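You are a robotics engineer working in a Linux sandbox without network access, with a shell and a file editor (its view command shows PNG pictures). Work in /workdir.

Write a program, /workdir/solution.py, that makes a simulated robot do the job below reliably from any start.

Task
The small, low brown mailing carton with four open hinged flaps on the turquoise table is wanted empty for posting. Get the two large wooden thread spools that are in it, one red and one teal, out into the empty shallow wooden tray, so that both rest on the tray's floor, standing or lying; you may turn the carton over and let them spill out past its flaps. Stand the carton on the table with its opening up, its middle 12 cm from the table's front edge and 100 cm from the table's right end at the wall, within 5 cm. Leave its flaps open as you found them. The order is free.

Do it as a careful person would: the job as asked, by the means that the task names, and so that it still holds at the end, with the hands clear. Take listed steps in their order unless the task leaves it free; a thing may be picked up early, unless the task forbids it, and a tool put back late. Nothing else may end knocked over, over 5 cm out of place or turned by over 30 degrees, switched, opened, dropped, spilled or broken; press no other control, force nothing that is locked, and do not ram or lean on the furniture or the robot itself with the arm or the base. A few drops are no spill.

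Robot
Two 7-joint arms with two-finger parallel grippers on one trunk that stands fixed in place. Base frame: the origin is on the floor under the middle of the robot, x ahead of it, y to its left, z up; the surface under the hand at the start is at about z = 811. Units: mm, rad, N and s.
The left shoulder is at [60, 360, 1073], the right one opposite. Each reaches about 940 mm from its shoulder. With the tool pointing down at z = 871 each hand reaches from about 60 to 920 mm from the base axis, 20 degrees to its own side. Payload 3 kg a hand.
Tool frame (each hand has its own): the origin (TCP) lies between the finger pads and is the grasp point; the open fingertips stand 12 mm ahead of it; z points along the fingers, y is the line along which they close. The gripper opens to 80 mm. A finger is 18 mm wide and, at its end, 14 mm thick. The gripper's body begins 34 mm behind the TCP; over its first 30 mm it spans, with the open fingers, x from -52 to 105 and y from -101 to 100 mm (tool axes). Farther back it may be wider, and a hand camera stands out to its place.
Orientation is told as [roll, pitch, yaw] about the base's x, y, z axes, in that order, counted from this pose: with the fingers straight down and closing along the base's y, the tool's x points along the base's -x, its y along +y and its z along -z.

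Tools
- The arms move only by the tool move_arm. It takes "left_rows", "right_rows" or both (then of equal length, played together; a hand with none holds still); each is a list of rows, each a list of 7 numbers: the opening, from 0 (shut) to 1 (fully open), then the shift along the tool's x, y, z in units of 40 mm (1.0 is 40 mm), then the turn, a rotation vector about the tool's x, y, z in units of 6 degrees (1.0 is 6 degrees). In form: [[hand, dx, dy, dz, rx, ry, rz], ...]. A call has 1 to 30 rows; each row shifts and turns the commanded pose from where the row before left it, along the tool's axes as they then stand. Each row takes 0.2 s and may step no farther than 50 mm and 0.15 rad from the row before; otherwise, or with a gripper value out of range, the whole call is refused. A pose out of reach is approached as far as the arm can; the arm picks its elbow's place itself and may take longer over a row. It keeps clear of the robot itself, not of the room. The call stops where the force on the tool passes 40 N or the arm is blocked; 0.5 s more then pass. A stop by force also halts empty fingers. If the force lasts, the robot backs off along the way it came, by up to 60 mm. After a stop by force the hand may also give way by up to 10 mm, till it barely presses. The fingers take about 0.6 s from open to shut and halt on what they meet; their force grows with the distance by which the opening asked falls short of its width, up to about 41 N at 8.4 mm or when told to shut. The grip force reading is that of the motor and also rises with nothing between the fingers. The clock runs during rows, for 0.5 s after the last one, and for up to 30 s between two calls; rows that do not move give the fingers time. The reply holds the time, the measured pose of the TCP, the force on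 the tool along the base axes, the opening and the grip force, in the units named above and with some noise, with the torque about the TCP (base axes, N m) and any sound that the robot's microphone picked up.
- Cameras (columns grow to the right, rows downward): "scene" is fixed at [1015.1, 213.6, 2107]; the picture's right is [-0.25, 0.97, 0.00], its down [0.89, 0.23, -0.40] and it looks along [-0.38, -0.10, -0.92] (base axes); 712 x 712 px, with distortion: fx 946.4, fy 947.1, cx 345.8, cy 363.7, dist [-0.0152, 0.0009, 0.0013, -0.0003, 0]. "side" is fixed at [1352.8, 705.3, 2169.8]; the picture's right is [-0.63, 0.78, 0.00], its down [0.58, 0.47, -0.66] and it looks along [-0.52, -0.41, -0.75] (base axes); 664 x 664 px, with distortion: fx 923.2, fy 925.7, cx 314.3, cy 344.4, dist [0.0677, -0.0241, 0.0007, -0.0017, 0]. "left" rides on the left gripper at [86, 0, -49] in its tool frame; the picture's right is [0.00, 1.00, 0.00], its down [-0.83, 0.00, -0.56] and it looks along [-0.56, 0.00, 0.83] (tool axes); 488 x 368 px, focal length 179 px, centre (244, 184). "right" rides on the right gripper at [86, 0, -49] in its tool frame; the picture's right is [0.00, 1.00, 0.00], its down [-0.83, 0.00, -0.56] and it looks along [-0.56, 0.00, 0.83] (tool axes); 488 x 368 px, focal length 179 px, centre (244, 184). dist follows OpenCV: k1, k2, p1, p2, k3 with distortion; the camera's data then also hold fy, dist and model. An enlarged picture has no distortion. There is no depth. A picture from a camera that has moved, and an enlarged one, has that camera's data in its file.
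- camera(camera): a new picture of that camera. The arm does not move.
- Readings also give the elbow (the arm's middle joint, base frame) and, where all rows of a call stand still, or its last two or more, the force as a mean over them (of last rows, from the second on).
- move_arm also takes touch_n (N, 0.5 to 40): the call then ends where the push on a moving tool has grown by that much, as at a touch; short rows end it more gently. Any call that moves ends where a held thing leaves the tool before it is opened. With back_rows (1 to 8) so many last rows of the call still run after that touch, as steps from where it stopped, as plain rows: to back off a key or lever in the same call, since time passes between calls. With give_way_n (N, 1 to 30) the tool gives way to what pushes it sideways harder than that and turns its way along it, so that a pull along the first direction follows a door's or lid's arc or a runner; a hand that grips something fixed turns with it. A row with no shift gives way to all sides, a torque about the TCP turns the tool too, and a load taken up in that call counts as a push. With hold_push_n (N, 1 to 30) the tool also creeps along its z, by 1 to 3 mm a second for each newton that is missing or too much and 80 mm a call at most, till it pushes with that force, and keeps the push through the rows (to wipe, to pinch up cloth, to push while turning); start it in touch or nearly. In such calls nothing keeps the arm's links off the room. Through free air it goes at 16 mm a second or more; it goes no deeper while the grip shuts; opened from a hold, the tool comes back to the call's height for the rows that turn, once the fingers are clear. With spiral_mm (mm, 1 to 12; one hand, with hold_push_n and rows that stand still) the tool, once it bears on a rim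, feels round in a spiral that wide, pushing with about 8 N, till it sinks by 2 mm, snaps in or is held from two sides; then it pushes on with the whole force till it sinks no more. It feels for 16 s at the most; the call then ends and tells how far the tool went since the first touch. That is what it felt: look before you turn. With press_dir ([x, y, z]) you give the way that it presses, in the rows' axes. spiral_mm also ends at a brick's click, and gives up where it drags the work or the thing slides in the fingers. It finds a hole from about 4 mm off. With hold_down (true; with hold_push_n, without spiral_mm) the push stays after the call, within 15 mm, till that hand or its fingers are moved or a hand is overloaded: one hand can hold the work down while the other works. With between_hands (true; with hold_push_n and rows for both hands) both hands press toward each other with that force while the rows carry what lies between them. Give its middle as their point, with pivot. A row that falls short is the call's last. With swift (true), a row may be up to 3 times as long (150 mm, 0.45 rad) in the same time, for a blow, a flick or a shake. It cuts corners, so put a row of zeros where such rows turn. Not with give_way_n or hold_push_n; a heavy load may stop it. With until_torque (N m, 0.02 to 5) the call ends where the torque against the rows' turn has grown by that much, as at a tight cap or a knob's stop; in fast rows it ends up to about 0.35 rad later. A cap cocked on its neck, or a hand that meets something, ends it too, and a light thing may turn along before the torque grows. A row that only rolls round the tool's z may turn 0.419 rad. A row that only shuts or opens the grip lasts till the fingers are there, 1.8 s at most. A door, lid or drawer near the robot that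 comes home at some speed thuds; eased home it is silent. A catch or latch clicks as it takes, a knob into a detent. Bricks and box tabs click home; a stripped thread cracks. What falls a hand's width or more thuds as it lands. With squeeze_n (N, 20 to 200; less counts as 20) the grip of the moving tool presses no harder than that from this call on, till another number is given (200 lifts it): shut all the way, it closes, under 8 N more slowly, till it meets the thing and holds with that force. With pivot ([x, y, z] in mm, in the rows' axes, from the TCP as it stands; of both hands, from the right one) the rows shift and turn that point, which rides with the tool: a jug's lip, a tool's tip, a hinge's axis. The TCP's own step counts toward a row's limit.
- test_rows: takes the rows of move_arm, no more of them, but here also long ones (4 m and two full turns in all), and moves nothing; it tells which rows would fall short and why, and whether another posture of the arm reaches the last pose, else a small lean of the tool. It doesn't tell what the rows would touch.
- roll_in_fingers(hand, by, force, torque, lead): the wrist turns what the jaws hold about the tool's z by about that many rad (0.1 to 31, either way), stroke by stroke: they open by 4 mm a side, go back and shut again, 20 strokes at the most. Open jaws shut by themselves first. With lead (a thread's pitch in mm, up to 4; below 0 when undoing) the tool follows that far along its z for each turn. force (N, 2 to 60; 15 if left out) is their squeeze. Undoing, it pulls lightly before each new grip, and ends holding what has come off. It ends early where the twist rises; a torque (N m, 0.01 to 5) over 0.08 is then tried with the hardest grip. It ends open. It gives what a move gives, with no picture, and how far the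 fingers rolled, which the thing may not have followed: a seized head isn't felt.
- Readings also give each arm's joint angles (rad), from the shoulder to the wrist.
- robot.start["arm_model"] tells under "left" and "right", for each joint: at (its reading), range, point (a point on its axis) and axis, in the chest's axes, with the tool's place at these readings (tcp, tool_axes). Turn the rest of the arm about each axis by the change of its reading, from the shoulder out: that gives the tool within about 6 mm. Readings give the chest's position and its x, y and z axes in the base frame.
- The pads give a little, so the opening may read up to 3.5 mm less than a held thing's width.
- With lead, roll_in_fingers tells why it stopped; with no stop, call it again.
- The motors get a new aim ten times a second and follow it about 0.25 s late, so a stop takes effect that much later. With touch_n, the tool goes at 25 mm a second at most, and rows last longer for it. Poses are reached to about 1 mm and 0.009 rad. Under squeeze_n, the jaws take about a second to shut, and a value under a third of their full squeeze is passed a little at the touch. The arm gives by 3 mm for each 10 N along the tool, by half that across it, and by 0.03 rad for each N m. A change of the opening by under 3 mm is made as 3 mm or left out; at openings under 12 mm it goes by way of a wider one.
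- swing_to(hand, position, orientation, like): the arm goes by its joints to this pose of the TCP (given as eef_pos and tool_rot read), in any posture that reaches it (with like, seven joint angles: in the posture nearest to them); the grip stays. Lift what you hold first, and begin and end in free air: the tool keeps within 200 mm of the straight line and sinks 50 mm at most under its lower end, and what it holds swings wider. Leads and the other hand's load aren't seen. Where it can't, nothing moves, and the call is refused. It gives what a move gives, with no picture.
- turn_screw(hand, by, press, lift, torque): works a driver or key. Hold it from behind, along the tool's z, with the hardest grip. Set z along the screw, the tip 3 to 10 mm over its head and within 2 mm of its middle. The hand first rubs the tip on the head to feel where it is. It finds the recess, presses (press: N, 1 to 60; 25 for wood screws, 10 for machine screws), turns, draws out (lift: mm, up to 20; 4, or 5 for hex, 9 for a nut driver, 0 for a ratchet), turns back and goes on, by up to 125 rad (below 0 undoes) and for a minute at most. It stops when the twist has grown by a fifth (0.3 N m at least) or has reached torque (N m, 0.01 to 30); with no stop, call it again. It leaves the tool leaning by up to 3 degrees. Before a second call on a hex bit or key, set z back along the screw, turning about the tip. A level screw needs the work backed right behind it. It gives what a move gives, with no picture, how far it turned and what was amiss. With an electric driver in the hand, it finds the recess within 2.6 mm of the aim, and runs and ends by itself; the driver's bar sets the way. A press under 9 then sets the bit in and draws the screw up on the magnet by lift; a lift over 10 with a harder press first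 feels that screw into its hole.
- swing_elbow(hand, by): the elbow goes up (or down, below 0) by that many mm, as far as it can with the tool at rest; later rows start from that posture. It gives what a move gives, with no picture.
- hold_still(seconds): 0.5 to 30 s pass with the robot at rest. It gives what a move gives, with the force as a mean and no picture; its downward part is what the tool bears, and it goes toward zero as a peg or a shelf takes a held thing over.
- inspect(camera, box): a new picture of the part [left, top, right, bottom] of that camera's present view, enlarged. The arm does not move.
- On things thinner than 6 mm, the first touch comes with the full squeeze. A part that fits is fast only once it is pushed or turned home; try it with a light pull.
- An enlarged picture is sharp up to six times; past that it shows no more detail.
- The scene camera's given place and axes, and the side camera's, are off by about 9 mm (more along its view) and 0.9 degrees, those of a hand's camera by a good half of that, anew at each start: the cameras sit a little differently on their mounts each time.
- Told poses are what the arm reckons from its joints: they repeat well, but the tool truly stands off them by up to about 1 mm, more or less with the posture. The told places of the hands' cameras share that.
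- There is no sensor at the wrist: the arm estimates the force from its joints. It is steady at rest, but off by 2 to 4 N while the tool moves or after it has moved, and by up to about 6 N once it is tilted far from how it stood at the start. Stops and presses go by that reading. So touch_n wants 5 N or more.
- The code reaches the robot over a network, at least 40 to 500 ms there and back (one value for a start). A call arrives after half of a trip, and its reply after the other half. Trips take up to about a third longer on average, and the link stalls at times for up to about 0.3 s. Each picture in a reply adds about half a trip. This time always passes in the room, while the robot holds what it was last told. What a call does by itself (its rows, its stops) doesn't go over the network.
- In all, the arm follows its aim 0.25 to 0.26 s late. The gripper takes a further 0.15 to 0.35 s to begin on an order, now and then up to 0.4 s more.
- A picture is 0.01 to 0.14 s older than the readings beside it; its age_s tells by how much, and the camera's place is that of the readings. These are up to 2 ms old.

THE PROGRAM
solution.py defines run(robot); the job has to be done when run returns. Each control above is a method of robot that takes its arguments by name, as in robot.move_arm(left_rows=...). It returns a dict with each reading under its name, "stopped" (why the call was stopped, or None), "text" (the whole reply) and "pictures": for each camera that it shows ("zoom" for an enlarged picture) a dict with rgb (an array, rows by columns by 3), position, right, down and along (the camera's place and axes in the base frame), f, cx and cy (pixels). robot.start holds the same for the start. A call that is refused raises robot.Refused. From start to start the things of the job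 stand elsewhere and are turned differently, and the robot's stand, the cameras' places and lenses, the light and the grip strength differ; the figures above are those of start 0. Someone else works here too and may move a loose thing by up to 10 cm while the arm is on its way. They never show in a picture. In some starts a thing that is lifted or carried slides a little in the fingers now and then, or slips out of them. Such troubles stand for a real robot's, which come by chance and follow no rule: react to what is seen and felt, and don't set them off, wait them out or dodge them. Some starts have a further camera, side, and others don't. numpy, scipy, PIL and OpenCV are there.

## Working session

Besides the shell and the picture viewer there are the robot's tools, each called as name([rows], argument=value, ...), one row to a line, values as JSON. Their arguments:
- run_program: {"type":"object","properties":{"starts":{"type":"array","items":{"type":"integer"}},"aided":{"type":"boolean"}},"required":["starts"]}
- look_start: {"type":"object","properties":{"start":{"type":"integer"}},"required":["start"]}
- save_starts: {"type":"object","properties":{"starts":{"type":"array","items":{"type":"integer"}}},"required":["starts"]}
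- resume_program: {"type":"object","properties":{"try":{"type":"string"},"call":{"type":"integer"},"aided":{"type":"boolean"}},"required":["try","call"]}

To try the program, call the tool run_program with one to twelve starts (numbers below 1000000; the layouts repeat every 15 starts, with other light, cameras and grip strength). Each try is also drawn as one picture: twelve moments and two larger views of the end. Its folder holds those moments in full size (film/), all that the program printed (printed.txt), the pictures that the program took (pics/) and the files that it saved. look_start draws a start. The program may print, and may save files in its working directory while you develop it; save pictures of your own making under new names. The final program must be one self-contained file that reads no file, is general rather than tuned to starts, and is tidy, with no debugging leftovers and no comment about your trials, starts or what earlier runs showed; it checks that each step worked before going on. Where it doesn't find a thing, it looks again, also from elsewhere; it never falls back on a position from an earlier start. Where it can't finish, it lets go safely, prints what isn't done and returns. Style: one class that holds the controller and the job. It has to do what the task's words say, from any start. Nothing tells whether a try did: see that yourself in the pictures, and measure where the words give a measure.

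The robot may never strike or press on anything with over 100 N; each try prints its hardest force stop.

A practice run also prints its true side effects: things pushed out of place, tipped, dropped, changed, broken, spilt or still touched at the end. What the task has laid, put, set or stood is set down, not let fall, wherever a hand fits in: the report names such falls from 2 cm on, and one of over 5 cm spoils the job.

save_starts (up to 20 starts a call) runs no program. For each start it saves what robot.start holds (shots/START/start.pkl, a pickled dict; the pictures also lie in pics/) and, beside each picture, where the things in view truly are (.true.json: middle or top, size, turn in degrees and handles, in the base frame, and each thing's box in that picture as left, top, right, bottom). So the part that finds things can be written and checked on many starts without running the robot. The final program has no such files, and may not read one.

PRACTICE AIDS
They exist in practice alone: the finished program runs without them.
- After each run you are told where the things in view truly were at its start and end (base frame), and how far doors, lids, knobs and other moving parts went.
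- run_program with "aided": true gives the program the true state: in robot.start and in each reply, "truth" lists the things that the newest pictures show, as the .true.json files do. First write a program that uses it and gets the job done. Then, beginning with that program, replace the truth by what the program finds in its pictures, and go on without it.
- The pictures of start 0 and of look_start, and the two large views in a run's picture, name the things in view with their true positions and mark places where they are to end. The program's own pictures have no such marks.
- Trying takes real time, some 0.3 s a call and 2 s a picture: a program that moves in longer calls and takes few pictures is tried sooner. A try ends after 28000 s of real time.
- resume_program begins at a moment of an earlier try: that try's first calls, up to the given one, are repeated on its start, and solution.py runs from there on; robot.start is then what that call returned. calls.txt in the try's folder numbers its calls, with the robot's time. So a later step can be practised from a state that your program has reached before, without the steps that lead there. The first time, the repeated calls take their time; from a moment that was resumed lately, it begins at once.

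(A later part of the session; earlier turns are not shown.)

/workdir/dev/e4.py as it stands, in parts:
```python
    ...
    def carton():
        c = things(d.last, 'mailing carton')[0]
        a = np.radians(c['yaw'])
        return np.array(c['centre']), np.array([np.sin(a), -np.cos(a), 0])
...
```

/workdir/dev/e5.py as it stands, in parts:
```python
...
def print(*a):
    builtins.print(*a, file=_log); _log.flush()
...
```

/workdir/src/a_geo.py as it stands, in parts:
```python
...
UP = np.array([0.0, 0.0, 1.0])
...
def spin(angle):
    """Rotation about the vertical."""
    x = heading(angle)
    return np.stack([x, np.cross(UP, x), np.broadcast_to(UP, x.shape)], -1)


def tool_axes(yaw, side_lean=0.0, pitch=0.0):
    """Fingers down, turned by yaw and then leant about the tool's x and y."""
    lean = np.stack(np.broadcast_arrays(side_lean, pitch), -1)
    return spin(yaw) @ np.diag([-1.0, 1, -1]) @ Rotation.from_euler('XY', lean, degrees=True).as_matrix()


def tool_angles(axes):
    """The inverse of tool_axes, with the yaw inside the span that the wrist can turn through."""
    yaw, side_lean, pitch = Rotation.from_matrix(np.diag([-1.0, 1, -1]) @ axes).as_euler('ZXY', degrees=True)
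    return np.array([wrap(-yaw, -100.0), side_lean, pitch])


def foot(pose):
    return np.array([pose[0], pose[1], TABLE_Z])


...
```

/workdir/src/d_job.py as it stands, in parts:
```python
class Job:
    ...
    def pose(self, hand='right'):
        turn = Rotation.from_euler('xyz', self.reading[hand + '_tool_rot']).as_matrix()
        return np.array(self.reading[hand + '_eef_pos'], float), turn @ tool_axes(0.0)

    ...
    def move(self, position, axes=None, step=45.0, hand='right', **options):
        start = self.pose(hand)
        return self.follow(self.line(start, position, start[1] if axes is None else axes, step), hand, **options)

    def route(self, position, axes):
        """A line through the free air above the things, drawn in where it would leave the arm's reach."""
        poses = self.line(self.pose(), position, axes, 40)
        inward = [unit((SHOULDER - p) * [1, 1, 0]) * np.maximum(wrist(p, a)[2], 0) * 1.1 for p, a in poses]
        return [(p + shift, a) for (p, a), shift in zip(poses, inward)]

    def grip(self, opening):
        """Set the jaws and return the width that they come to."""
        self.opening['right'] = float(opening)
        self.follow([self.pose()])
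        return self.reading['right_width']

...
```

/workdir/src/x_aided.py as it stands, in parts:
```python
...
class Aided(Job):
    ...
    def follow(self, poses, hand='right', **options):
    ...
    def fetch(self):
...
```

View /workdir/view/v.png

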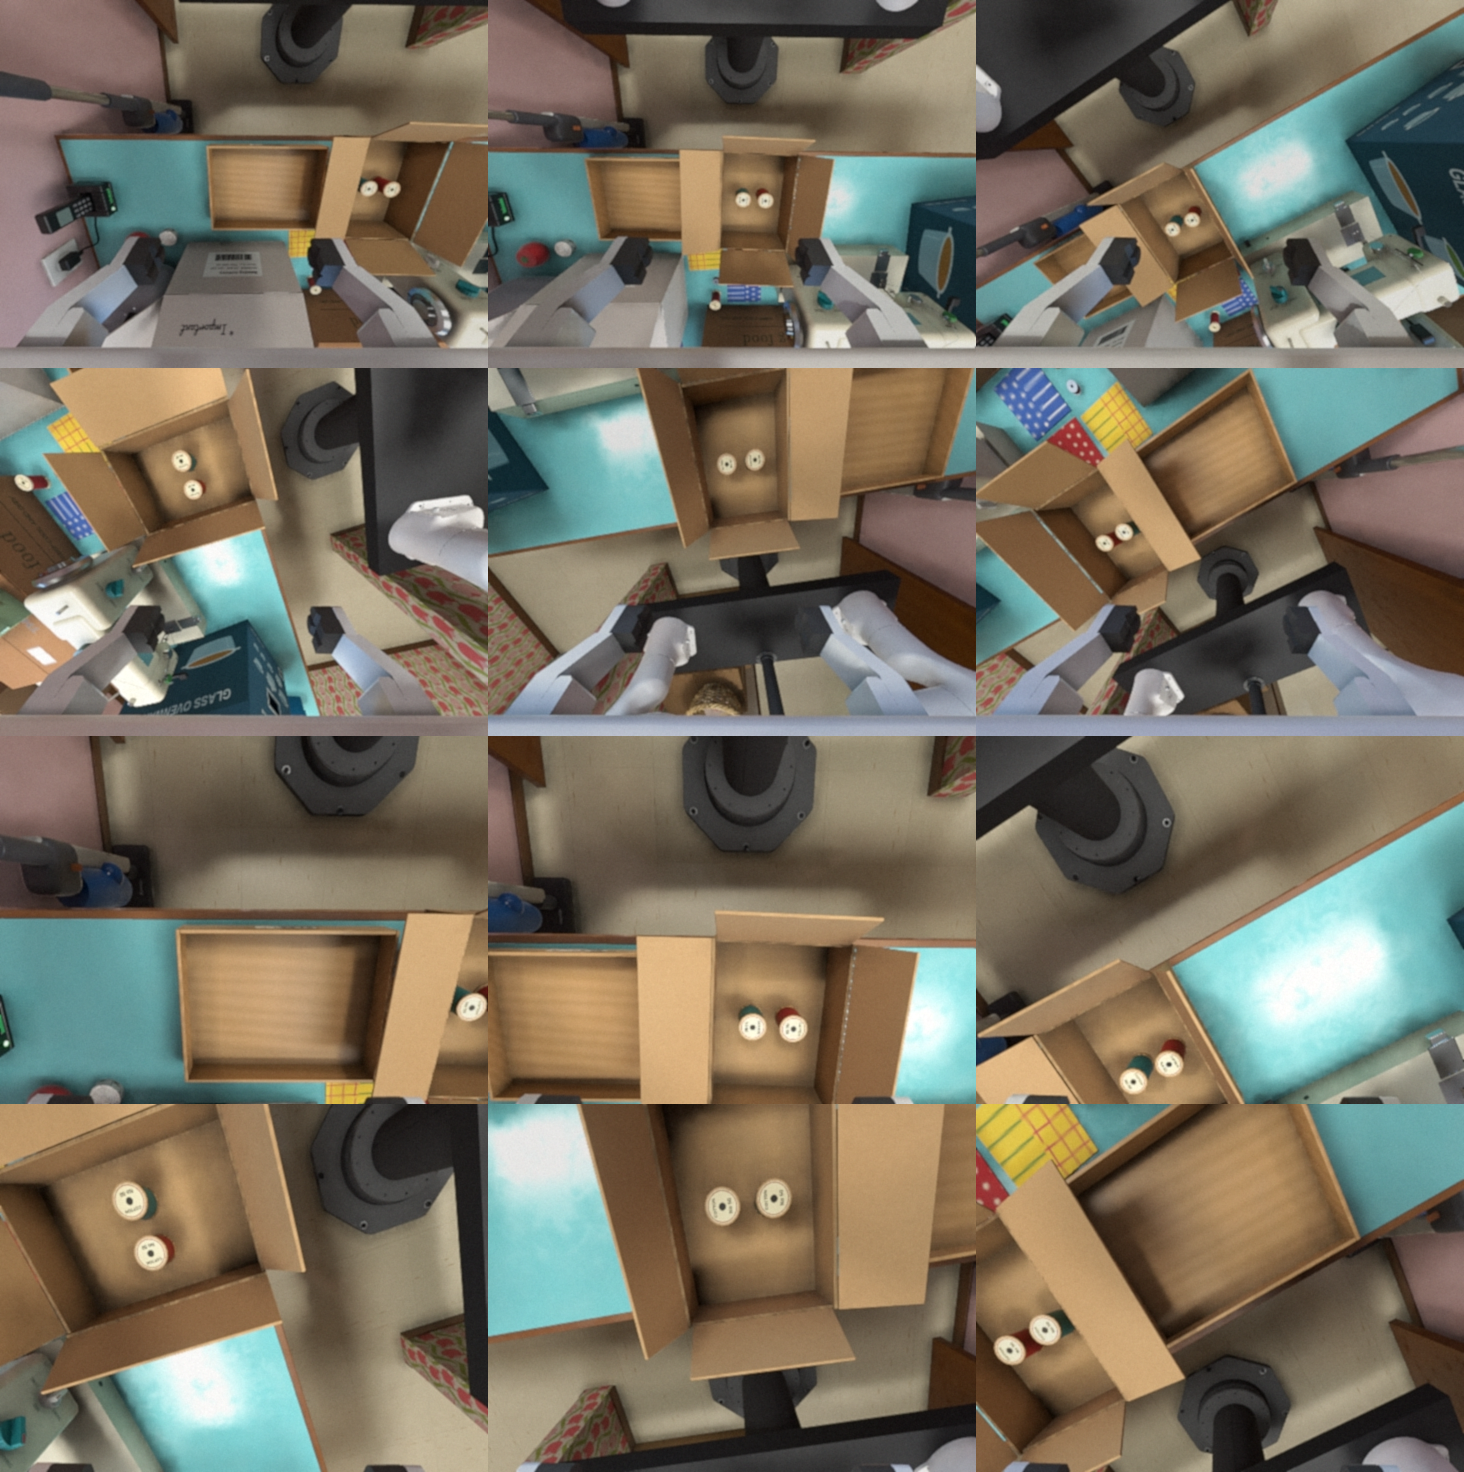

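```bash
cd /workdir
cat > src/x_t3.py <<'E'
import pickle
def run(robot):
    j = Aided(robot)
    S = []
    def shot(tag):
        r = robot.camera(camera='right')
        S.append(dict(tag=tag, shot=r['pictures']['right'], pose=j.pose(), width=j.reading['right_width'], truth=r['truth'], state=j.reading.get('truth')))
    def over(p, yaws, tag, z=1080., pitch=0.):
        if abs(tool_angles(j.pose()[1])[0] - yaws[0]) > abs(tool_angles(j.pose()[1])[0] - yaws[-1]): yaws = yaws[::-1]
        for yaw in yaws:
            poses = j.route(np.array([p[0], p[1], z]), tool_axes(yaw, 0., pitch))
            j.follow(poses + poses[-1:])
            shot(tag)
    def look(n):
        j.opening['right'] = 80.
        j.look()
        over(j.carton, [-35., 85., 205.], 'carton%d' % n)
        over(j.tray, [0., 180.], 'tray%d' % n)
        j.look()
    orig = j.still_there
    def still(s):
        shot('last')
        return orig(s)
    j.still_there = still
    j.move(np.array([330, 560, 1220.0]), tool_axes(0.0), hand='left')
    over([520, -400], [0.], 'survey', 1200., 15.)
    over([520, 30], [0.], 'survey', 1200., 15.)
    rng = np.random.default_rng(int(abs(robot.start['right_eef_pos'][0]) * 10))
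    look(0)
    try:
        got = j.fetch()
        if got:
            # drop it again in the carton
            p, A = j.pose()
            q = foot(j.carton) + spin(j.carton[2]) @ [rng.uniform(-30, 30), rng.choice([-1, 1]) * rng.uniform(50, 85), 205]
            j.follow(j.route(q, tool_axes(tool_angles(A)[0], 0., rng.uniform(5, 35))))
            j.grip(80)
        look(1)
        got = j.fetch()
        if got:
            p, A = j.pose()
            where = rng.integers(3)
            q = [foot(j.tray) + [0, 0, 110], foot(j.tray) + [20, -240, 85], foot(j.tray) + [20, -240, 70]][where]
            A = tool_axes(rng.uniform(-40, 120), 0., [35., 40., 0.][where])
            j.follow(j.route(q * [1, 1, 0] + 1020 * UP, A)); j.move(q, A)
            j.grip(80)
            j.move(q * [1, 1, 0] + 1020 * UP, A)
            if where: over(q, [0., 180.], 'tray2')
        look(2)
    finally:
        pickle.dump(S, open('saved.pkl', 'wb'))
E
cat src/a_geo.py src/b_plan.py src/d_job.py src/x_aided.py src/x_t3.py > solution.py
```

```text
(no output)
```

run_program(starts=[0,1,2,3,5,8], aided=true)

```text
start 0: the program ran to its end; ended at 121 s after 56 calls; force stops 0; side effects: none; picture: runs/014_start0/film.png
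truly, at the start (base frame, mm): large wooden thread spool middle [630.0, 87.0, 843.0], turned -91.0 degrees; wool tray top [615.0, -220.0, 816.0], turned -90.0 degrees; large wooden thread spool middle [574.0, 88.0, 843.0], turned -91.0 degrees; mailing carton middle [602.0, 88.0, 859.0], turned -91.0 degrees; turquoise table top top [840.0, -50.0, 811.0], turned -90.0 degrees; mailing carton left flap middle [605.0, 222.0, 943.0], turned to 110.0 degrees (shut 0.0, open 170.0); cream sewing machine pattern dial middle [779.0, 192.0, 991.0], turned to 0.0 degrees (shut 0.0, open 90.0); small plastic thread spool middle [840.0, 275.0, 1072.0], turned -11.0 degrees; mailing carton right flap middle [599.0, -47.0, 943.0], turned to 110.0 degrees (shut 0.0, open 170.0); cream sewing machine start button middle [795.0, 432.0, 1011.0], slid to -0.0 (shut 0.0, open 4.0); mailing carton back flap middle [702.0, 86.0, 948.0], turned to 110.0 degrees (shut 0.0, open 170.0); cream sewing machine stitch length dial middle [779.0, 192.0, 916.0], turned to 90.0 degrees (shut 0.0, open 180.0); mailing carton front flap middle [476.0, 90.0, 919.0], turned to 165.2 degrees (shut 0.0, open 170.0); cream sewing machine handwheel middle [840.0, 130.0, 991.0], turned to 0.0 degrees (shut 0.0, open 360.0); cream sewing machine foot lifter middle [798.0, 465.0, 986.0], turned to 0.0 degrees (shut 0.0, open 55.0); cream sewing machine middle [840.0, 310.0, 935.0], turned -90.0 degrees
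truly, at the end (base frame, mm): large wooden thread spool middle [586.0, -256.0, 834.0], turned 142.0 degrees; wool tray top [615.0, -220.0, 816.0], turned -90.0 degrees; large wooden thread spool middle [543.0, 28.0, 843.0], turned -73.0 degrees; mailing carton middle [602.0, 88.0, 859.0], turned -91.0 degrees; turquoise table top top [840.0, -50.0, 811.0], turned -90.0 degrees; mailing carton right flap middle [599.0, -47.0, 943.0], turned to 110.0 degrees (shut 0.0, open 170.0); white carton front flap middle [825.0, -296.0, 1042.0], turned to 62.0 degrees (shut 0.0, open 170.0); wool tray middle [615.0, -220.0, 836.0], turned -90.0 degrees; white carton left flap middle [915.0, -207.0, 984.0], turned to -0.0 degrees (shut 0.0, open 170.0); mailing carton back flap middle [702.0, 86.0, 948.0], turned to 110.0 degrees (shut 0.0, open 170.0); quilt block middle [798.0, -82.0, 813.0], turned -86.0 degrees; white carton middle [917.0, -294.0, 899.0], turned -89.0 degrees; mailing carton front flap middle [476.0, 90.0, 919.0], turned to 165.2 degrees (shut 0.0, open 170.0); notions card middle [870.0, -378.0, 818.0], turned -90.0 degrees; white carton right flap middle [920.0, -480.0, 1028.0], turned to 132.0 degrees (shut 0.0, open 170.0); rolled tape measure middle [775.0, -495.0, 820.0], turned -90.0 degrees
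truly, parts that move: mailing carton left flap turns from 0 (shut) to 170 (open) degrees: 110 at the start, 110 to 110 on the way, 110 at the end; cream sewing machine pattern dial turns from 0 (shut) to 90 (open) degrees: 0 at the start, 0 to 0 on the way, 0 at the end; mailing carton right flap turns from 0 (shut) to 170 (open) degrees: 110 at the start, 110 to 110 on the way, 110 at the end; cream sewing machine start button slides from 0 (shut) to 4 (open) mm: -0 at the start, -0 to -0 on the way, -0 at the end; mailing carton back flap turns from 0 (shut) to 170 (open) degrees: 110 at the start, 110 to 110 on the way, 110 at the end; cream sewing machine stitch length dial turns from 0 (shut) to 180 (open) degrees: 90 at the start, 90 to 90 on the way, 90 at the end; mailing carton front flap turns from 0 (shut) to 170 (open) degrees: 165.2 at the start, 165.2 to 165.2 on the way, 165.2 at the end; cream sewing machine handwheel turns from 0 (shut) to 360 (open) degrees: 0 at the start, 0 to 0 on the way, 0 at the end

start 1: the program ran to its end; ended at 122 s after 56 calls; force stops 0; side effects: none; picture: runs/014_start1/film.png
truly, at the start (base frame, mm): large wooden thread spool middle [605.0, 31.0, 843.0], turned -2.0 degrees; wool tray top [615.0, -270.0, 816.0], turned -90.0 degrees; large wooden thread spool middle [603.0, -25.0, 843.0], turned -2.0 degrees; mailing carton middle [604.0, 3.0, 859.0], turned -2.0 degrees; turquoise table top top [840.0, -100.0, 811.0], turned -90.0 degrees; mailing carton back flap middle [607.0, 103.0, 948.0], turned to 110.0 degrees (shut 0.0, open 170.0); white carton front flap middle [825.0, -346.0, 1042.0], turned to 62.0 degrees (shut 0.0, open 170.0); mailing carton front flap middle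 [600.0, -123.0, 919.0], turned to 165.2 degrees (shut 0.0, open 170.0); mailing carton left flap middle [470.0, 7.0, 943.0], turned to 110.0 degrees (shut 0.0, open 170.0); cream sewing machine pattern dial middle [779.0, 142.0, 991.0], turned to 0.0 degrees (shut 0.0, open 90.0); mailing carton right flap middle [738.0, -1.0, 943.0], turned to 110.0 degrees (shut 0.0, open 170.0); wool tray middle [615.0, -270.0, 836.0], turned -90.0 degrees; small plastic thread spool middle [840.0, 225.0, 1072.0], turned -11.0 degrees; white carton left flap middle [915.0, -257.0, 984.0], turned to -0.0 degrees (shut 0.0, open 170.0); cream sewing machine stitch length dial middle [779.0, 142.0, 916.0], turned to 90.0 degrees (shut 0.0, open 180.0); cream sewing machine handwheel middle [840.0, 80.0, 991.0], turned to 0.0 degrees (shut 0.0, open 360.0)
truly, at the end (base frame, mm): large wooden thread spool middle [572.0, -291.0, 834.0], turned 116.0 degrees; wool tray top [615.0, -270.0, 816.0], turned -90.0 degrees; large wooden thread spool middle [682.0, -57.0, 843.0], turned 6.0 degrees; mailing carton middle [604.0, 3.0, 859.0], turned -2.0 degrees; turquoise table top top [840.0, -100.0, 811.0], turned -90.0 degrees; mailing carton front flap middle [600.0, -123.0, 919.0], turned to 165.2 degrees (shut 0.0, open 170.0); white carton front flap middle [825.0, -346.0, 1042.0], turned to 62.0 degrees (shut 0.0, open 170.0); wool tray middle [615.0, -270.0, 836.0], turned -90.0 degrees; white carton left flap middle [915.0, -257.0, 984.0], turned to -0.0 degrees (shut 0.0, open 170.0); mailing carton right flap middle [738.0, -1.0, 943.0], turned to 110.0 degrees (shut 0.0, open 170.0); mailing carton left flap middle [470.0, 7.0, 943.0], turned to 110.0 degrees (shut 0.0, open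 170.0); quilt block middle [798.0, -132.0, 813.0], turned -86.0 degrees; notions card middle [867.0, -346.0, 818.0], turned -90.0 degrees; white carton middle [917.0, -344.0, 899.0], turned -89.0 degrees; mailing carton back flap middle [607.0, 103.0, 948.0], turned to 110.0 degrees (shut 0.0, open 170.0); notions card middle [870.0, -428.0, 818.0], turned -90.0 degrees
truly, parts that move: mailing carton back flap turns from 0 (shut) to 170 (open) degrees: 110 at the start, 110 to 110 on the way, 110 at the end; white carton front flap turns from 0 (shut) to 170 (open) degrees: 62 at the start, 62 to 62 on the way, 62 at the end; mailing carton front flap turns from 0 (shut) to 170 (open) degrees: 165.2 at the start, 165.2 to 165.2 on the way, 165.2 at the end; mailing carton left flap turns from 0 (shut) to 170 (open) degrees: 110 at the start, 110 to 110 on the way, 110 at the end; cream sewing machine pattern dial turns from 0 (shut) to 90 (open) degrees: 0 at the start, 0 to 0 on the way, 0 at the end; mailing carton right flap turns from 0 (shut) to 170 (open) degrees: 110 at the start, 110 to 110 on the way, 110 at the end; white carton left flap turns from 0 (shut) to 170 (open) degrees: -0 at the start, -0 to -0 on the way, -0 at the end; cream sewing machine stitch length dial turns from 0 (shut) to 180 (open) degrees: 90 at the start, 90 to 90 on the way, 90 at the end

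start 2: the program ran to its end; ended at 115 s after 53 calls; force stops 0; side effects: spool was dropped, not set down; picture: runs/014_start2/film.png
truly, at the start (base frame, mm): large wooden thread spool middle [668.0, 136.0, 843.0], turned -90.0 degrees; wool tray top [665.0, -220.0, 816.0], turned -90.0 degrees; large wooden thread spool middle [612.0, 136.0, 843.0], turned -90.0 degrees; mailing carton middle [640.0, 136.0, 859.0], turned -90.0 degrees; turquoise table top top [890.0, -50.0, 811.0], turned -90.0 degrees; mailing carton left flap middle [640.0, 270.0, 943.0], turned to 110.0 degrees (shut 0.0, open 170.0); mailing carton right flap middle [640.0, 1.0, 943.0], turned to 110.0 degrees (shut 0.0, open 170.0); wool tray middle [665.0, -220.0, 836.0], turned -90.0 degrees; white carton front flap middle [875.0, -296.0, 1042.0], turned to 62.0 degrees (shut 0.0, open 170.0); mailing carton front flap middle [514.0, 136.0, 919.0], turned to 165.2 degrees (shut 0.0, open 170.0); cream sewing machine start button middle [845.0, 432.0, 1011.0], slid to -0.0 (shut 0.0, open 4.0); mailing carton back flap middle [740.0, 136.0, 948.0], turned to 110.0 degrees (shut 0.0, open 170.0); cream sewing machine pattern dial middle [829.0, 192.0, 991.0], turned to 0.0 degrees (shut 0.0, open 90.0); small plastic thread spool middle [890.0, 275.0, 1072.0], turned -11.0 degrees; cream sewing machine foot lifter middle [848.0, 465.0, 986.0], turned to 0.0 degrees (shut 0.0, open 55.0); white carton left flap middle [965.0, -207.0, 984.0], turned to -0.0 degrees (shut 0.0, open 170.0)
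truly, at the end (base frame, mm): large wooden thread spool middle [690.0, 213.0, 843.0], turned -77.0 degrees; wool tray top [665.0, -220.0, 816.0], turned -90.0 degrees; large wooden thread spool middle [686.0, 52.0, 833.0], turned -129.0 degrees; mailing carton middle [640.0, 136.0, 859.0], turned -90.0 degrees; turquoise table top top [890.0, -50.0, 811.0], turned -90.0 degrees; white carton front flap middle [875.0, -296.0, 1042.0], turned to 62.0 degrees (shut 0.0, open 170.0); wool tray middle [665.0, -220.0, 836.0], turned -90.0 degrees; mailing carton right flap middle [640.0, 1.0, 943.0], turned to 110.0 degrees (shut 0.0, open 170.0); white carton left flap middle [965.0, -207.0, 984.0], turned to -0.0 degrees (shut 0.0, open 170.0); quilt block middle [848.0, -82.0, 813.0], turned -86.0 degrees; white carton middle [967.0, -294.0, 899.0], turned -89.0 degrees; mailing carton back flap middle [740.0, 136.0, 948.0], turned to 110.0 degrees (shut 0.0, open 170.0); white carton right flap middle [970.0, -480.0, 1028.0], turned to 132.0 degrees (shut 0.0, open 170.0); rolled tape measure middle [825.0, -495.0, 820.0], turned -90.0 degrees; quilt block middle [850.0, 40.0, 813.0], turned -90.0 degrees; wound bobbin middle [940.0, -50.0, 817.0], turned -90.0 degrees
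truly, parts that move: mailing carton left flap turns from 0 (shut) to 170 (open) degrees: 110 at the start, 110 to 110 on the way, 110 at the end; mailing carton right flap turns from 0 (shut) to 170 (open) degrees: 110 at the start, 110 to 110 on the way, 110 at the end; white carton front flap turns from 0 (shut) to 170 (open) degrees: 62 at the start, 62 to 62 on the way, 62 at the end; mailing carton front flap turns from 0 (shut) to 170 (open) degrees: 165.2 at the start, 165.2 to 165.3 on the way, 165.3 at the end; cream sewing machine start button slides from 0 (shut) to 4 (open) mm: -0 at the start, -0 to -0 on the way, -0 at the end; mailing carton back flap turns from 0 (shut) to 170 (open) degrees: 110 at the start, 110 to 110 on the way, 110 at the end; cream sewing machine pattern dial turns from 0 (shut) to 90 (open) degrees: 0 at the start, 0 to 0 on the way, 0 at the end; cream sewing machine foot lifter turns from 0 (shut) to 55 (open) degrees: 0 at the start, 0 to 0 on the way, 0 at the end

start 3: the program ran to its end; ended at 117 s after 62 calls; force stops 0; side effects: spool was dropped, not set down; picture: runs/014_start3/film.png
truly, at the start (base frame, mm): large wooden thread spool middle [578.0, 123.0, 843.0], turned -92.0 degrees; wool tray top [565.0, -220.0, 816.0], turned -90.0 degrees; large wooden thread spool middle [522.0, 125.0, 843.0], turned -92.0 degrees; mailing carton middle [550.0, 124.0, 859.0], turned -92.0 degrees; turquoise table top top [790.0, -50.0, 811.0], turned -90.0 degrees; mailing carton left flap middle [555.0, 258.0, 943.0], turned to 110.0 degrees (shut 0.0, open 170.0); white carton front flap middle [775.0, -296.0, 1042.0], turned to 62.0 degrees (shut 0.0, open 170.0); mailing carton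 right flap middle [545.0, -10.0, 943.0], turned to 110.0 degrees (shut 0.0, open 170.0); cream sewing machine start button middle [745.0, 432.0, 1011.0], slid to -0.0 (shut 0.0, open 4.0); small plastic thread spool middle [790.0, 275.0, 1072.0], turned -11.0 degrees; cream sewing machine pattern dial middle [729.0, 192.0, 991.0], turned to 0.0 degrees (shut 0.0, open 90.0); wool tray middle [565.0, -220.0, 836.0], turned -90.0 degrees; cream sewing machine foot lifter middle [748.0, 465.0, 986.0], turned to 0.0 degrees (shut 0.0, open 55.0); mailing carton front flap middle [424.0, 129.0, 919.0], turned to 165.2 degrees (shut 0.0, open 170.0); white carton left flap middle [865.0, -207.0, 984.0], turned to -0.0 degrees (shut 0.0, open 170.0); mailing carton back flap middle [650.0, 120.0, 948.0], turned to 110.0 degrees (shut 0.0, open 170.0)
truly, at the end (base frame, mm): large wooden thread spool middle [588.0, -465.0, 839.0], turned -152.0 degrees; wool tray top [565.0, -220.0, 816.0], turned -90.0 degrees; large wooden thread spool middle [587.0, 181.0, 833.0], turned -92.0 degrees; mailing carton middle [550.0, 124.0, 859.0], turned -92.0 degrees; turquoise table top top [790.0, -50.0, 811.0], turned -90.0 degrees; white carton front flap middle [775.0, -296.0, 1042.0], turned to 62.0 degrees (shut 0.0, open 170.0); mailing carton right flap middle [545.0, -10.0, 943.0], turned to 110.0 degrees (shut 0.0, open 170.0); wool tray middle [565.0, -220.0, 836.0], turned -90.0 degrees; white carton left flap middle [865.0, -207.0, 984.0], turned to -0.0 degrees (shut 0.0, open 170.0); quilt block middle [748.0, -82.0, 813.0], turned -86.0 degrees; notions card middle [817.0, -296.0, 818.0], turned -90.0 degrees; white carton middle [867.0, -294.0, 899.0], turned -89.0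 degrees; mailing carton back flap middle [650.0, 120.0, 948.0], turned to 110.0 degrees (shut 0.0, open 170.0); ovenware carton front flap middle [659.0, 676.0, 1079.0], turned to -0.0 degrees (shut 0.0, open 170.0); mailing carton front flap middle [424.0, 129.0, 919.0], turned to 165.3 degrees (shut 0.0, open 170.0); rolled tape measure middle [725.0, -495.0, 820.0], turned -90.0 degrees
truly, parts that move: mailing carton left flap turns from 0 (shut) to 170 (open) degrees: 110 at the start, 110 to 110 on the way, 110 at the end; white carton front flap turns from 0 (shut) to 170 (open) degrees: 62 at the start, 62 to 62 on the way, 62 at the end; mailing carton right flap turns from 0 (shut) to 170 (open) degrees: 110 at the start, 110 to 110 on the way, 110 at the end; cream sewing machine start button slides from 0 (shut) to 4 (open) mm: -0 at the start, -0 to -0 on the way, -0 at the end; cream sewing machine pattern dial turns from 0 (shut) to 90 (open) degrees: 0 at the start, 0 to 0 on the way, 0 at the end; cream sewing machine foot lifter turns from 0 (shut) to 55 (open) degrees: 0 at the start, 0 to 0 on the way, 0 at the end; mailing carton front flap turns from 0 (shut) to 170 (open) degrees: 165.2 at the start, 165.2 to 165.3 on the way, 165.3 at the end; white carton left flap turns from 0 (shut) to 170 (open) degrees: -0 at the start, -0 to -0 on the way, -0 at the end

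start 5: the program ran to its end; ended at 106 s after 53 calls; force stops 0; side effects: spool was dropped, not set down; picture: runs/014_start5/film.png
truly, at the start (base frame, mm): large wooden thread spool middle [642.0, 109.0, 843.0], turned 179.0 degrees; wool tray top [665.0, -220.0, 816.0], turned -90.0 degrees; large wooden thread spool middle [644.0, 165.0, 843.0], turned 179.0 degrees; mailing carton middle [643.0, 137.0, 859.0], turned 179.0 degrees; turquoise table top top [890.0, -50.0, 811.0], turned -90.0 degrees; mailing carton right flap middle [509.0, 140.0, 943.0], turned to 110.0 degrees (shut 0.0, open 170.0); mailing carton back flap middle [641.0, 37.0, 948.0], turned to 110.0 degrees (shut 0.0, open 170.0); mailing carton front flap middle [646.0, 263.0, 919.0], turned to 165.2 degrees (shut 0.0, open 170.0); wool tray middle [665.0, -220.0, 836.0], turned -90.0 degrees; white carton front flap middle [875.0, -296.0, 1042.0], turned to 62.0 degrees (shut 0.0, open 170.0); cream sewing machine start button middle [845.0, 432.0, 1011.0], slid to -0.0 (shut 0.0, open 4.0); cream sewing machine pattern dial middle [829.0, 192.0, 991.0], turned to 0.0 degrees (shut 0.0, open 90.0); small plastic thread spool middle [890.0, 275.0, 1072.0], turned -11.0 degrees; cream sewing machine foot lifter middle [848.0, 465.0, 986.0], turned to 0.0 degrees (shut 0.0, open 55.0); mailing carton left flap middle [777.0, 134.0, 943.0], turned to 110.0 degrees (shut 0.0, open 170.0); ovenware carton front flap middle [759.0, 676.0, 1079.0], turned to -0.0 degrees (shut 0.0, open 170.0)
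truly, at the end (base frame, mm): large wooden thread spool middle [728.0, 93.0, 843.0], turned 178.0 degrees; wool tray top [665.0, -220.0, 816.0], turned -90.0 degrees; large wooden thread spool middle [629.0, 163.0, 833.0], turned 104.0 degrees; mailing carton middle [643.0, 137.0, 859.0], turned 179.0 degrees; turquoise table top top [890.0, -50.0, 811.0], turned -90.0 degrees; white carton front flap middle [875.0, -296.0, 1042.0], turned to 62.0 degrees (shut 0.0, open 170.0); wool tray middle [665.0, -220.0, 836.0], turned -90.0 degrees; mailing carton back flap middle [641.0, 37.0, 948.0], turned to 110.0 degrees (shut 0.0, open 170.0); white carton left flap middle [965.0, -207.0, 984.0], turned to -0.0 degrees (shut 0.0, open 170.0); quilt block middle [848.0, -82.0, 813.0], turned -86.0 degrees; notions card middle [917.0, -296.0, 818.0], turned -90.0 degrees; white carton middle [967.0, -294.0, 899.0], turned -89.0 degrees; mailing carton left flap middle [777.0, 134.0, 943.0], turned to 110.0 degrees (shut 0.0, open 170.0); notions card middle [920.0, -378.0, 818.0], turned -90.0 degrees; white carton right flap middle [970.0, -480.0, 1028.0], turned to 132.0 degrees (shut 0.0, open 170.0); rolled tape measure middle [825.0, -495.0, 820.0], turned -90.0 degrees
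truly, parts that move: mailing carton right flap turns from 0 (shut) to 170 (open) degrees: 110 at the start, 110 to 110 on the way, 110 at the end; mailing carton back flap turns from 0 (shut) to 170 (open) degrees: 110 at the start, 110 to 110 on the way, 110 at the end; mailing carton front flap turns from 0 (shut) to 170 (open) degrees: 165.2 at the start, 165.2 to 165.3 on the way, 165.3 at the end; white carton front flap turns from 0 (shut) to 170 (open) degrees: 62 at the start, 62 to 62 on the way, 62 at the end; cream sewing machine start button slides from 0 (shut) to 4 (open) mm: -0 at the start, -0 to -0 on the way, -0 at the end; cream sewing machine pattern dial turns from 0 (shut) to 90 (open) degrees: 0 at the start, 0 to 0 on the way, 0 at the end; cream sewing machine foot lifter turns from 0 (shut) to 55 (open) degrees: 0 at the start, 0 to 0 on the way, 0 at the end; mailing carton left flap turns from 0 (shut) to 170 (open) degrees: 110 at the start, 110 to 110 on the way, 110 at the end

start 8: the program ran to its end; ended at 122 s after 62 calls; force stops 0; side effects: spool was dropped, not set down; picture: runs/014_start8/film.png
truly, at the start (base frame, mm): large wooden thread spool middle [688.0, 60.0, 843.0], turned -90.0 degrees; wool tray top [665.0, -270.0, 816.0], turned -90.0 degrees; large wooden thread spool middle [632.0, 60.0, 843.0], turned -90.0 degrees; mailing carton middle [660.0, 60.0, 859.0], turned -90.0 degrees; turquoise table top top [890.0, -100.0, 811.0], turned -90.0 degrees; mailing carton left flap middle [660.0, 194.0, 943.0], turned to 110.0 degrees (shut 0.0, open 170.0); mailing carton right flap middle [660.0, -75.0, 943.0], turned to 110.0 degrees (shut 0.0, open 170.0); white carton front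 flap middle [875.0, -346.0, 1042.0], turned to 62.0 degrees (shut 0.0, open 170.0); mailing carton front flap middle [534.0, 60.0, 919.0], turned to 165.2 degrees (shut 0.0, open 170.0); wool tray middle [665.0, -270.0, 836.0], turned -90.0 degrees; cream sewing machine pattern dial middle [829.0, 142.0, 991.0], turned to 0.0 degrees (shut 0.0, open 90.0); mailing carton back flap middle [760.0, 60.0, 948.0], turned to 110.0 degrees (shut 0.0, open 170.0); white carton left flap middle [965.0, -257.0, 984.0], turned to -0.0 degrees (shut 0.0, open 170.0); small plastic thread spool middle [890.0, 225.0, 1072.0], turned -11.0 degrees; cream sewing machine start button middle [845.0, 382.0, 1011.0], slid to -0.0 (shut 0.0, open 4.0); cream sewing machine stitch length dial middle [829.0, 142.0, 916.0], turned to 90.0 degrees (shut 0.0, open 180.0)
truly, at the end (base frame, mm): large wooden thread spool middle [684.0, -512.0, 839.0], turned -147.0 degrees; wool tray top [665.0, -270.0, 816.0], turned -90.0 degrees; large wooden thread spool middle [706.0, -13.0, 833.0], turned -95.0 degrees; mailing carton middle [660.0, 60.0, 859.0], turned -90.0 degrees; turquoise table top top [890.0, -100.0, 811.0], turned -90.0 degrees; white carton front flap middle [875.0, -346.0, 1042.0], turned to 62.0 degrees (shut 0.0, open 170.0); mailing carton right flap middle [660.0, -75.0, 943.0], turned to 110.0 degrees (shut 0.0, open 170.0); wool tray middle [665.0, -270.0, 836.0], turned -90.0 degrees; white carton left flap middle [965.0, -257.0, 984.0], turned to -0.0 degrees (shut 0.0, open 170.0); quilt block middle [848.0, -132.0, 813.0], turned -86.0 degrees; mailing carton back flap middle [760.0, 60.0, 948.0], turned to 110.0 degrees (shut 0.0, open 170.0); white carton middle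 [967.0, -344.0, 899.0], turned -89.0 degrees; mailing carton front flap middle [534.0, 60.0, 919.0], turned to 165.2 degrees (shut 0.0, open 170.0); white carton right flap middle [970.0, -530.0, 1028.0], turned to 132.0 degrees (shut 0.0, open 170.0); rolled tape measure middle [825.0, -545.0, 820.0], turned -90.0 degrees; quilt block middle [850.0, -10.0, 813.0], turned -90.0 degrees
truly, parts that move: mailing carton left flap turns from 0 (shut) to 170 (open) degrees: 110 at the start, 110 to 110 on the way, 110 at the end; mailing carton right flap turns from 0 (shut) to 170 (open) degrees: 110 at the start, 110 to 110 on the way, 110 at the end; white carton front flap turns from 0 (shut) to 170 (open) degrees: 62 at the start, 62 to 62 on the way, 62 at the end; mailing carton front flap turns from 0 (shut) to 170 (open) degrees: 165.2 at the start, 165.2 to 165.2 on the way, 165.2 at the end; cream sewing machine pattern dial turns from 0 (shut) to 90 (open) degrees: 0 at the start, 0 to 0 on the way, 0 at the end; mailing carton back flap turns from 0 (shut) to 170 (open) degrees: 110 at the start, 110 to 110 on the way, 110 at the end; white carton left flap turns from 0 (shut) to 170 (open) degrees: -0 at the start, -0 to -0 on the way, -0 at the end; cream sewing machine start button slides from 0 (shut) to 4 (open) mm: -0 at the start, -0 to -0 on the way, -0 at the end
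```

```bash
cd /workdir && cat > dev/sheet.py <<'E'
import pickle,numpy as np,cv2,sys
S=pickle.load(open(sys.argv[1]+'/saved.pkl','rb'))
idx=eval(sys.argv[2]) if len(sys.argv)>2 else range(len(S))
ims=[]
for i in idx:
    if i>=len(S): continue
    im=S[i]['shot']['rgb'][...,::-1].copy(); cv2.putText(im,'%d %s'%(i,S[i]['tag']),(5,360),0,0.5,(0,255,255),1); ims.append(im)
while len(ims)%3: ims.append(ims[0]*0)
cv2.imwrite('view/v.png',np.vstack([np.hstack(ims[i:i+3]) for i in range(0,len(ims),3)]))
print(len(S))
E
python3 dev/sheet.py runs/014_start3 "[0,1,2,3,4,5,7,8,9,13,14,15]"
```

```text
21
```

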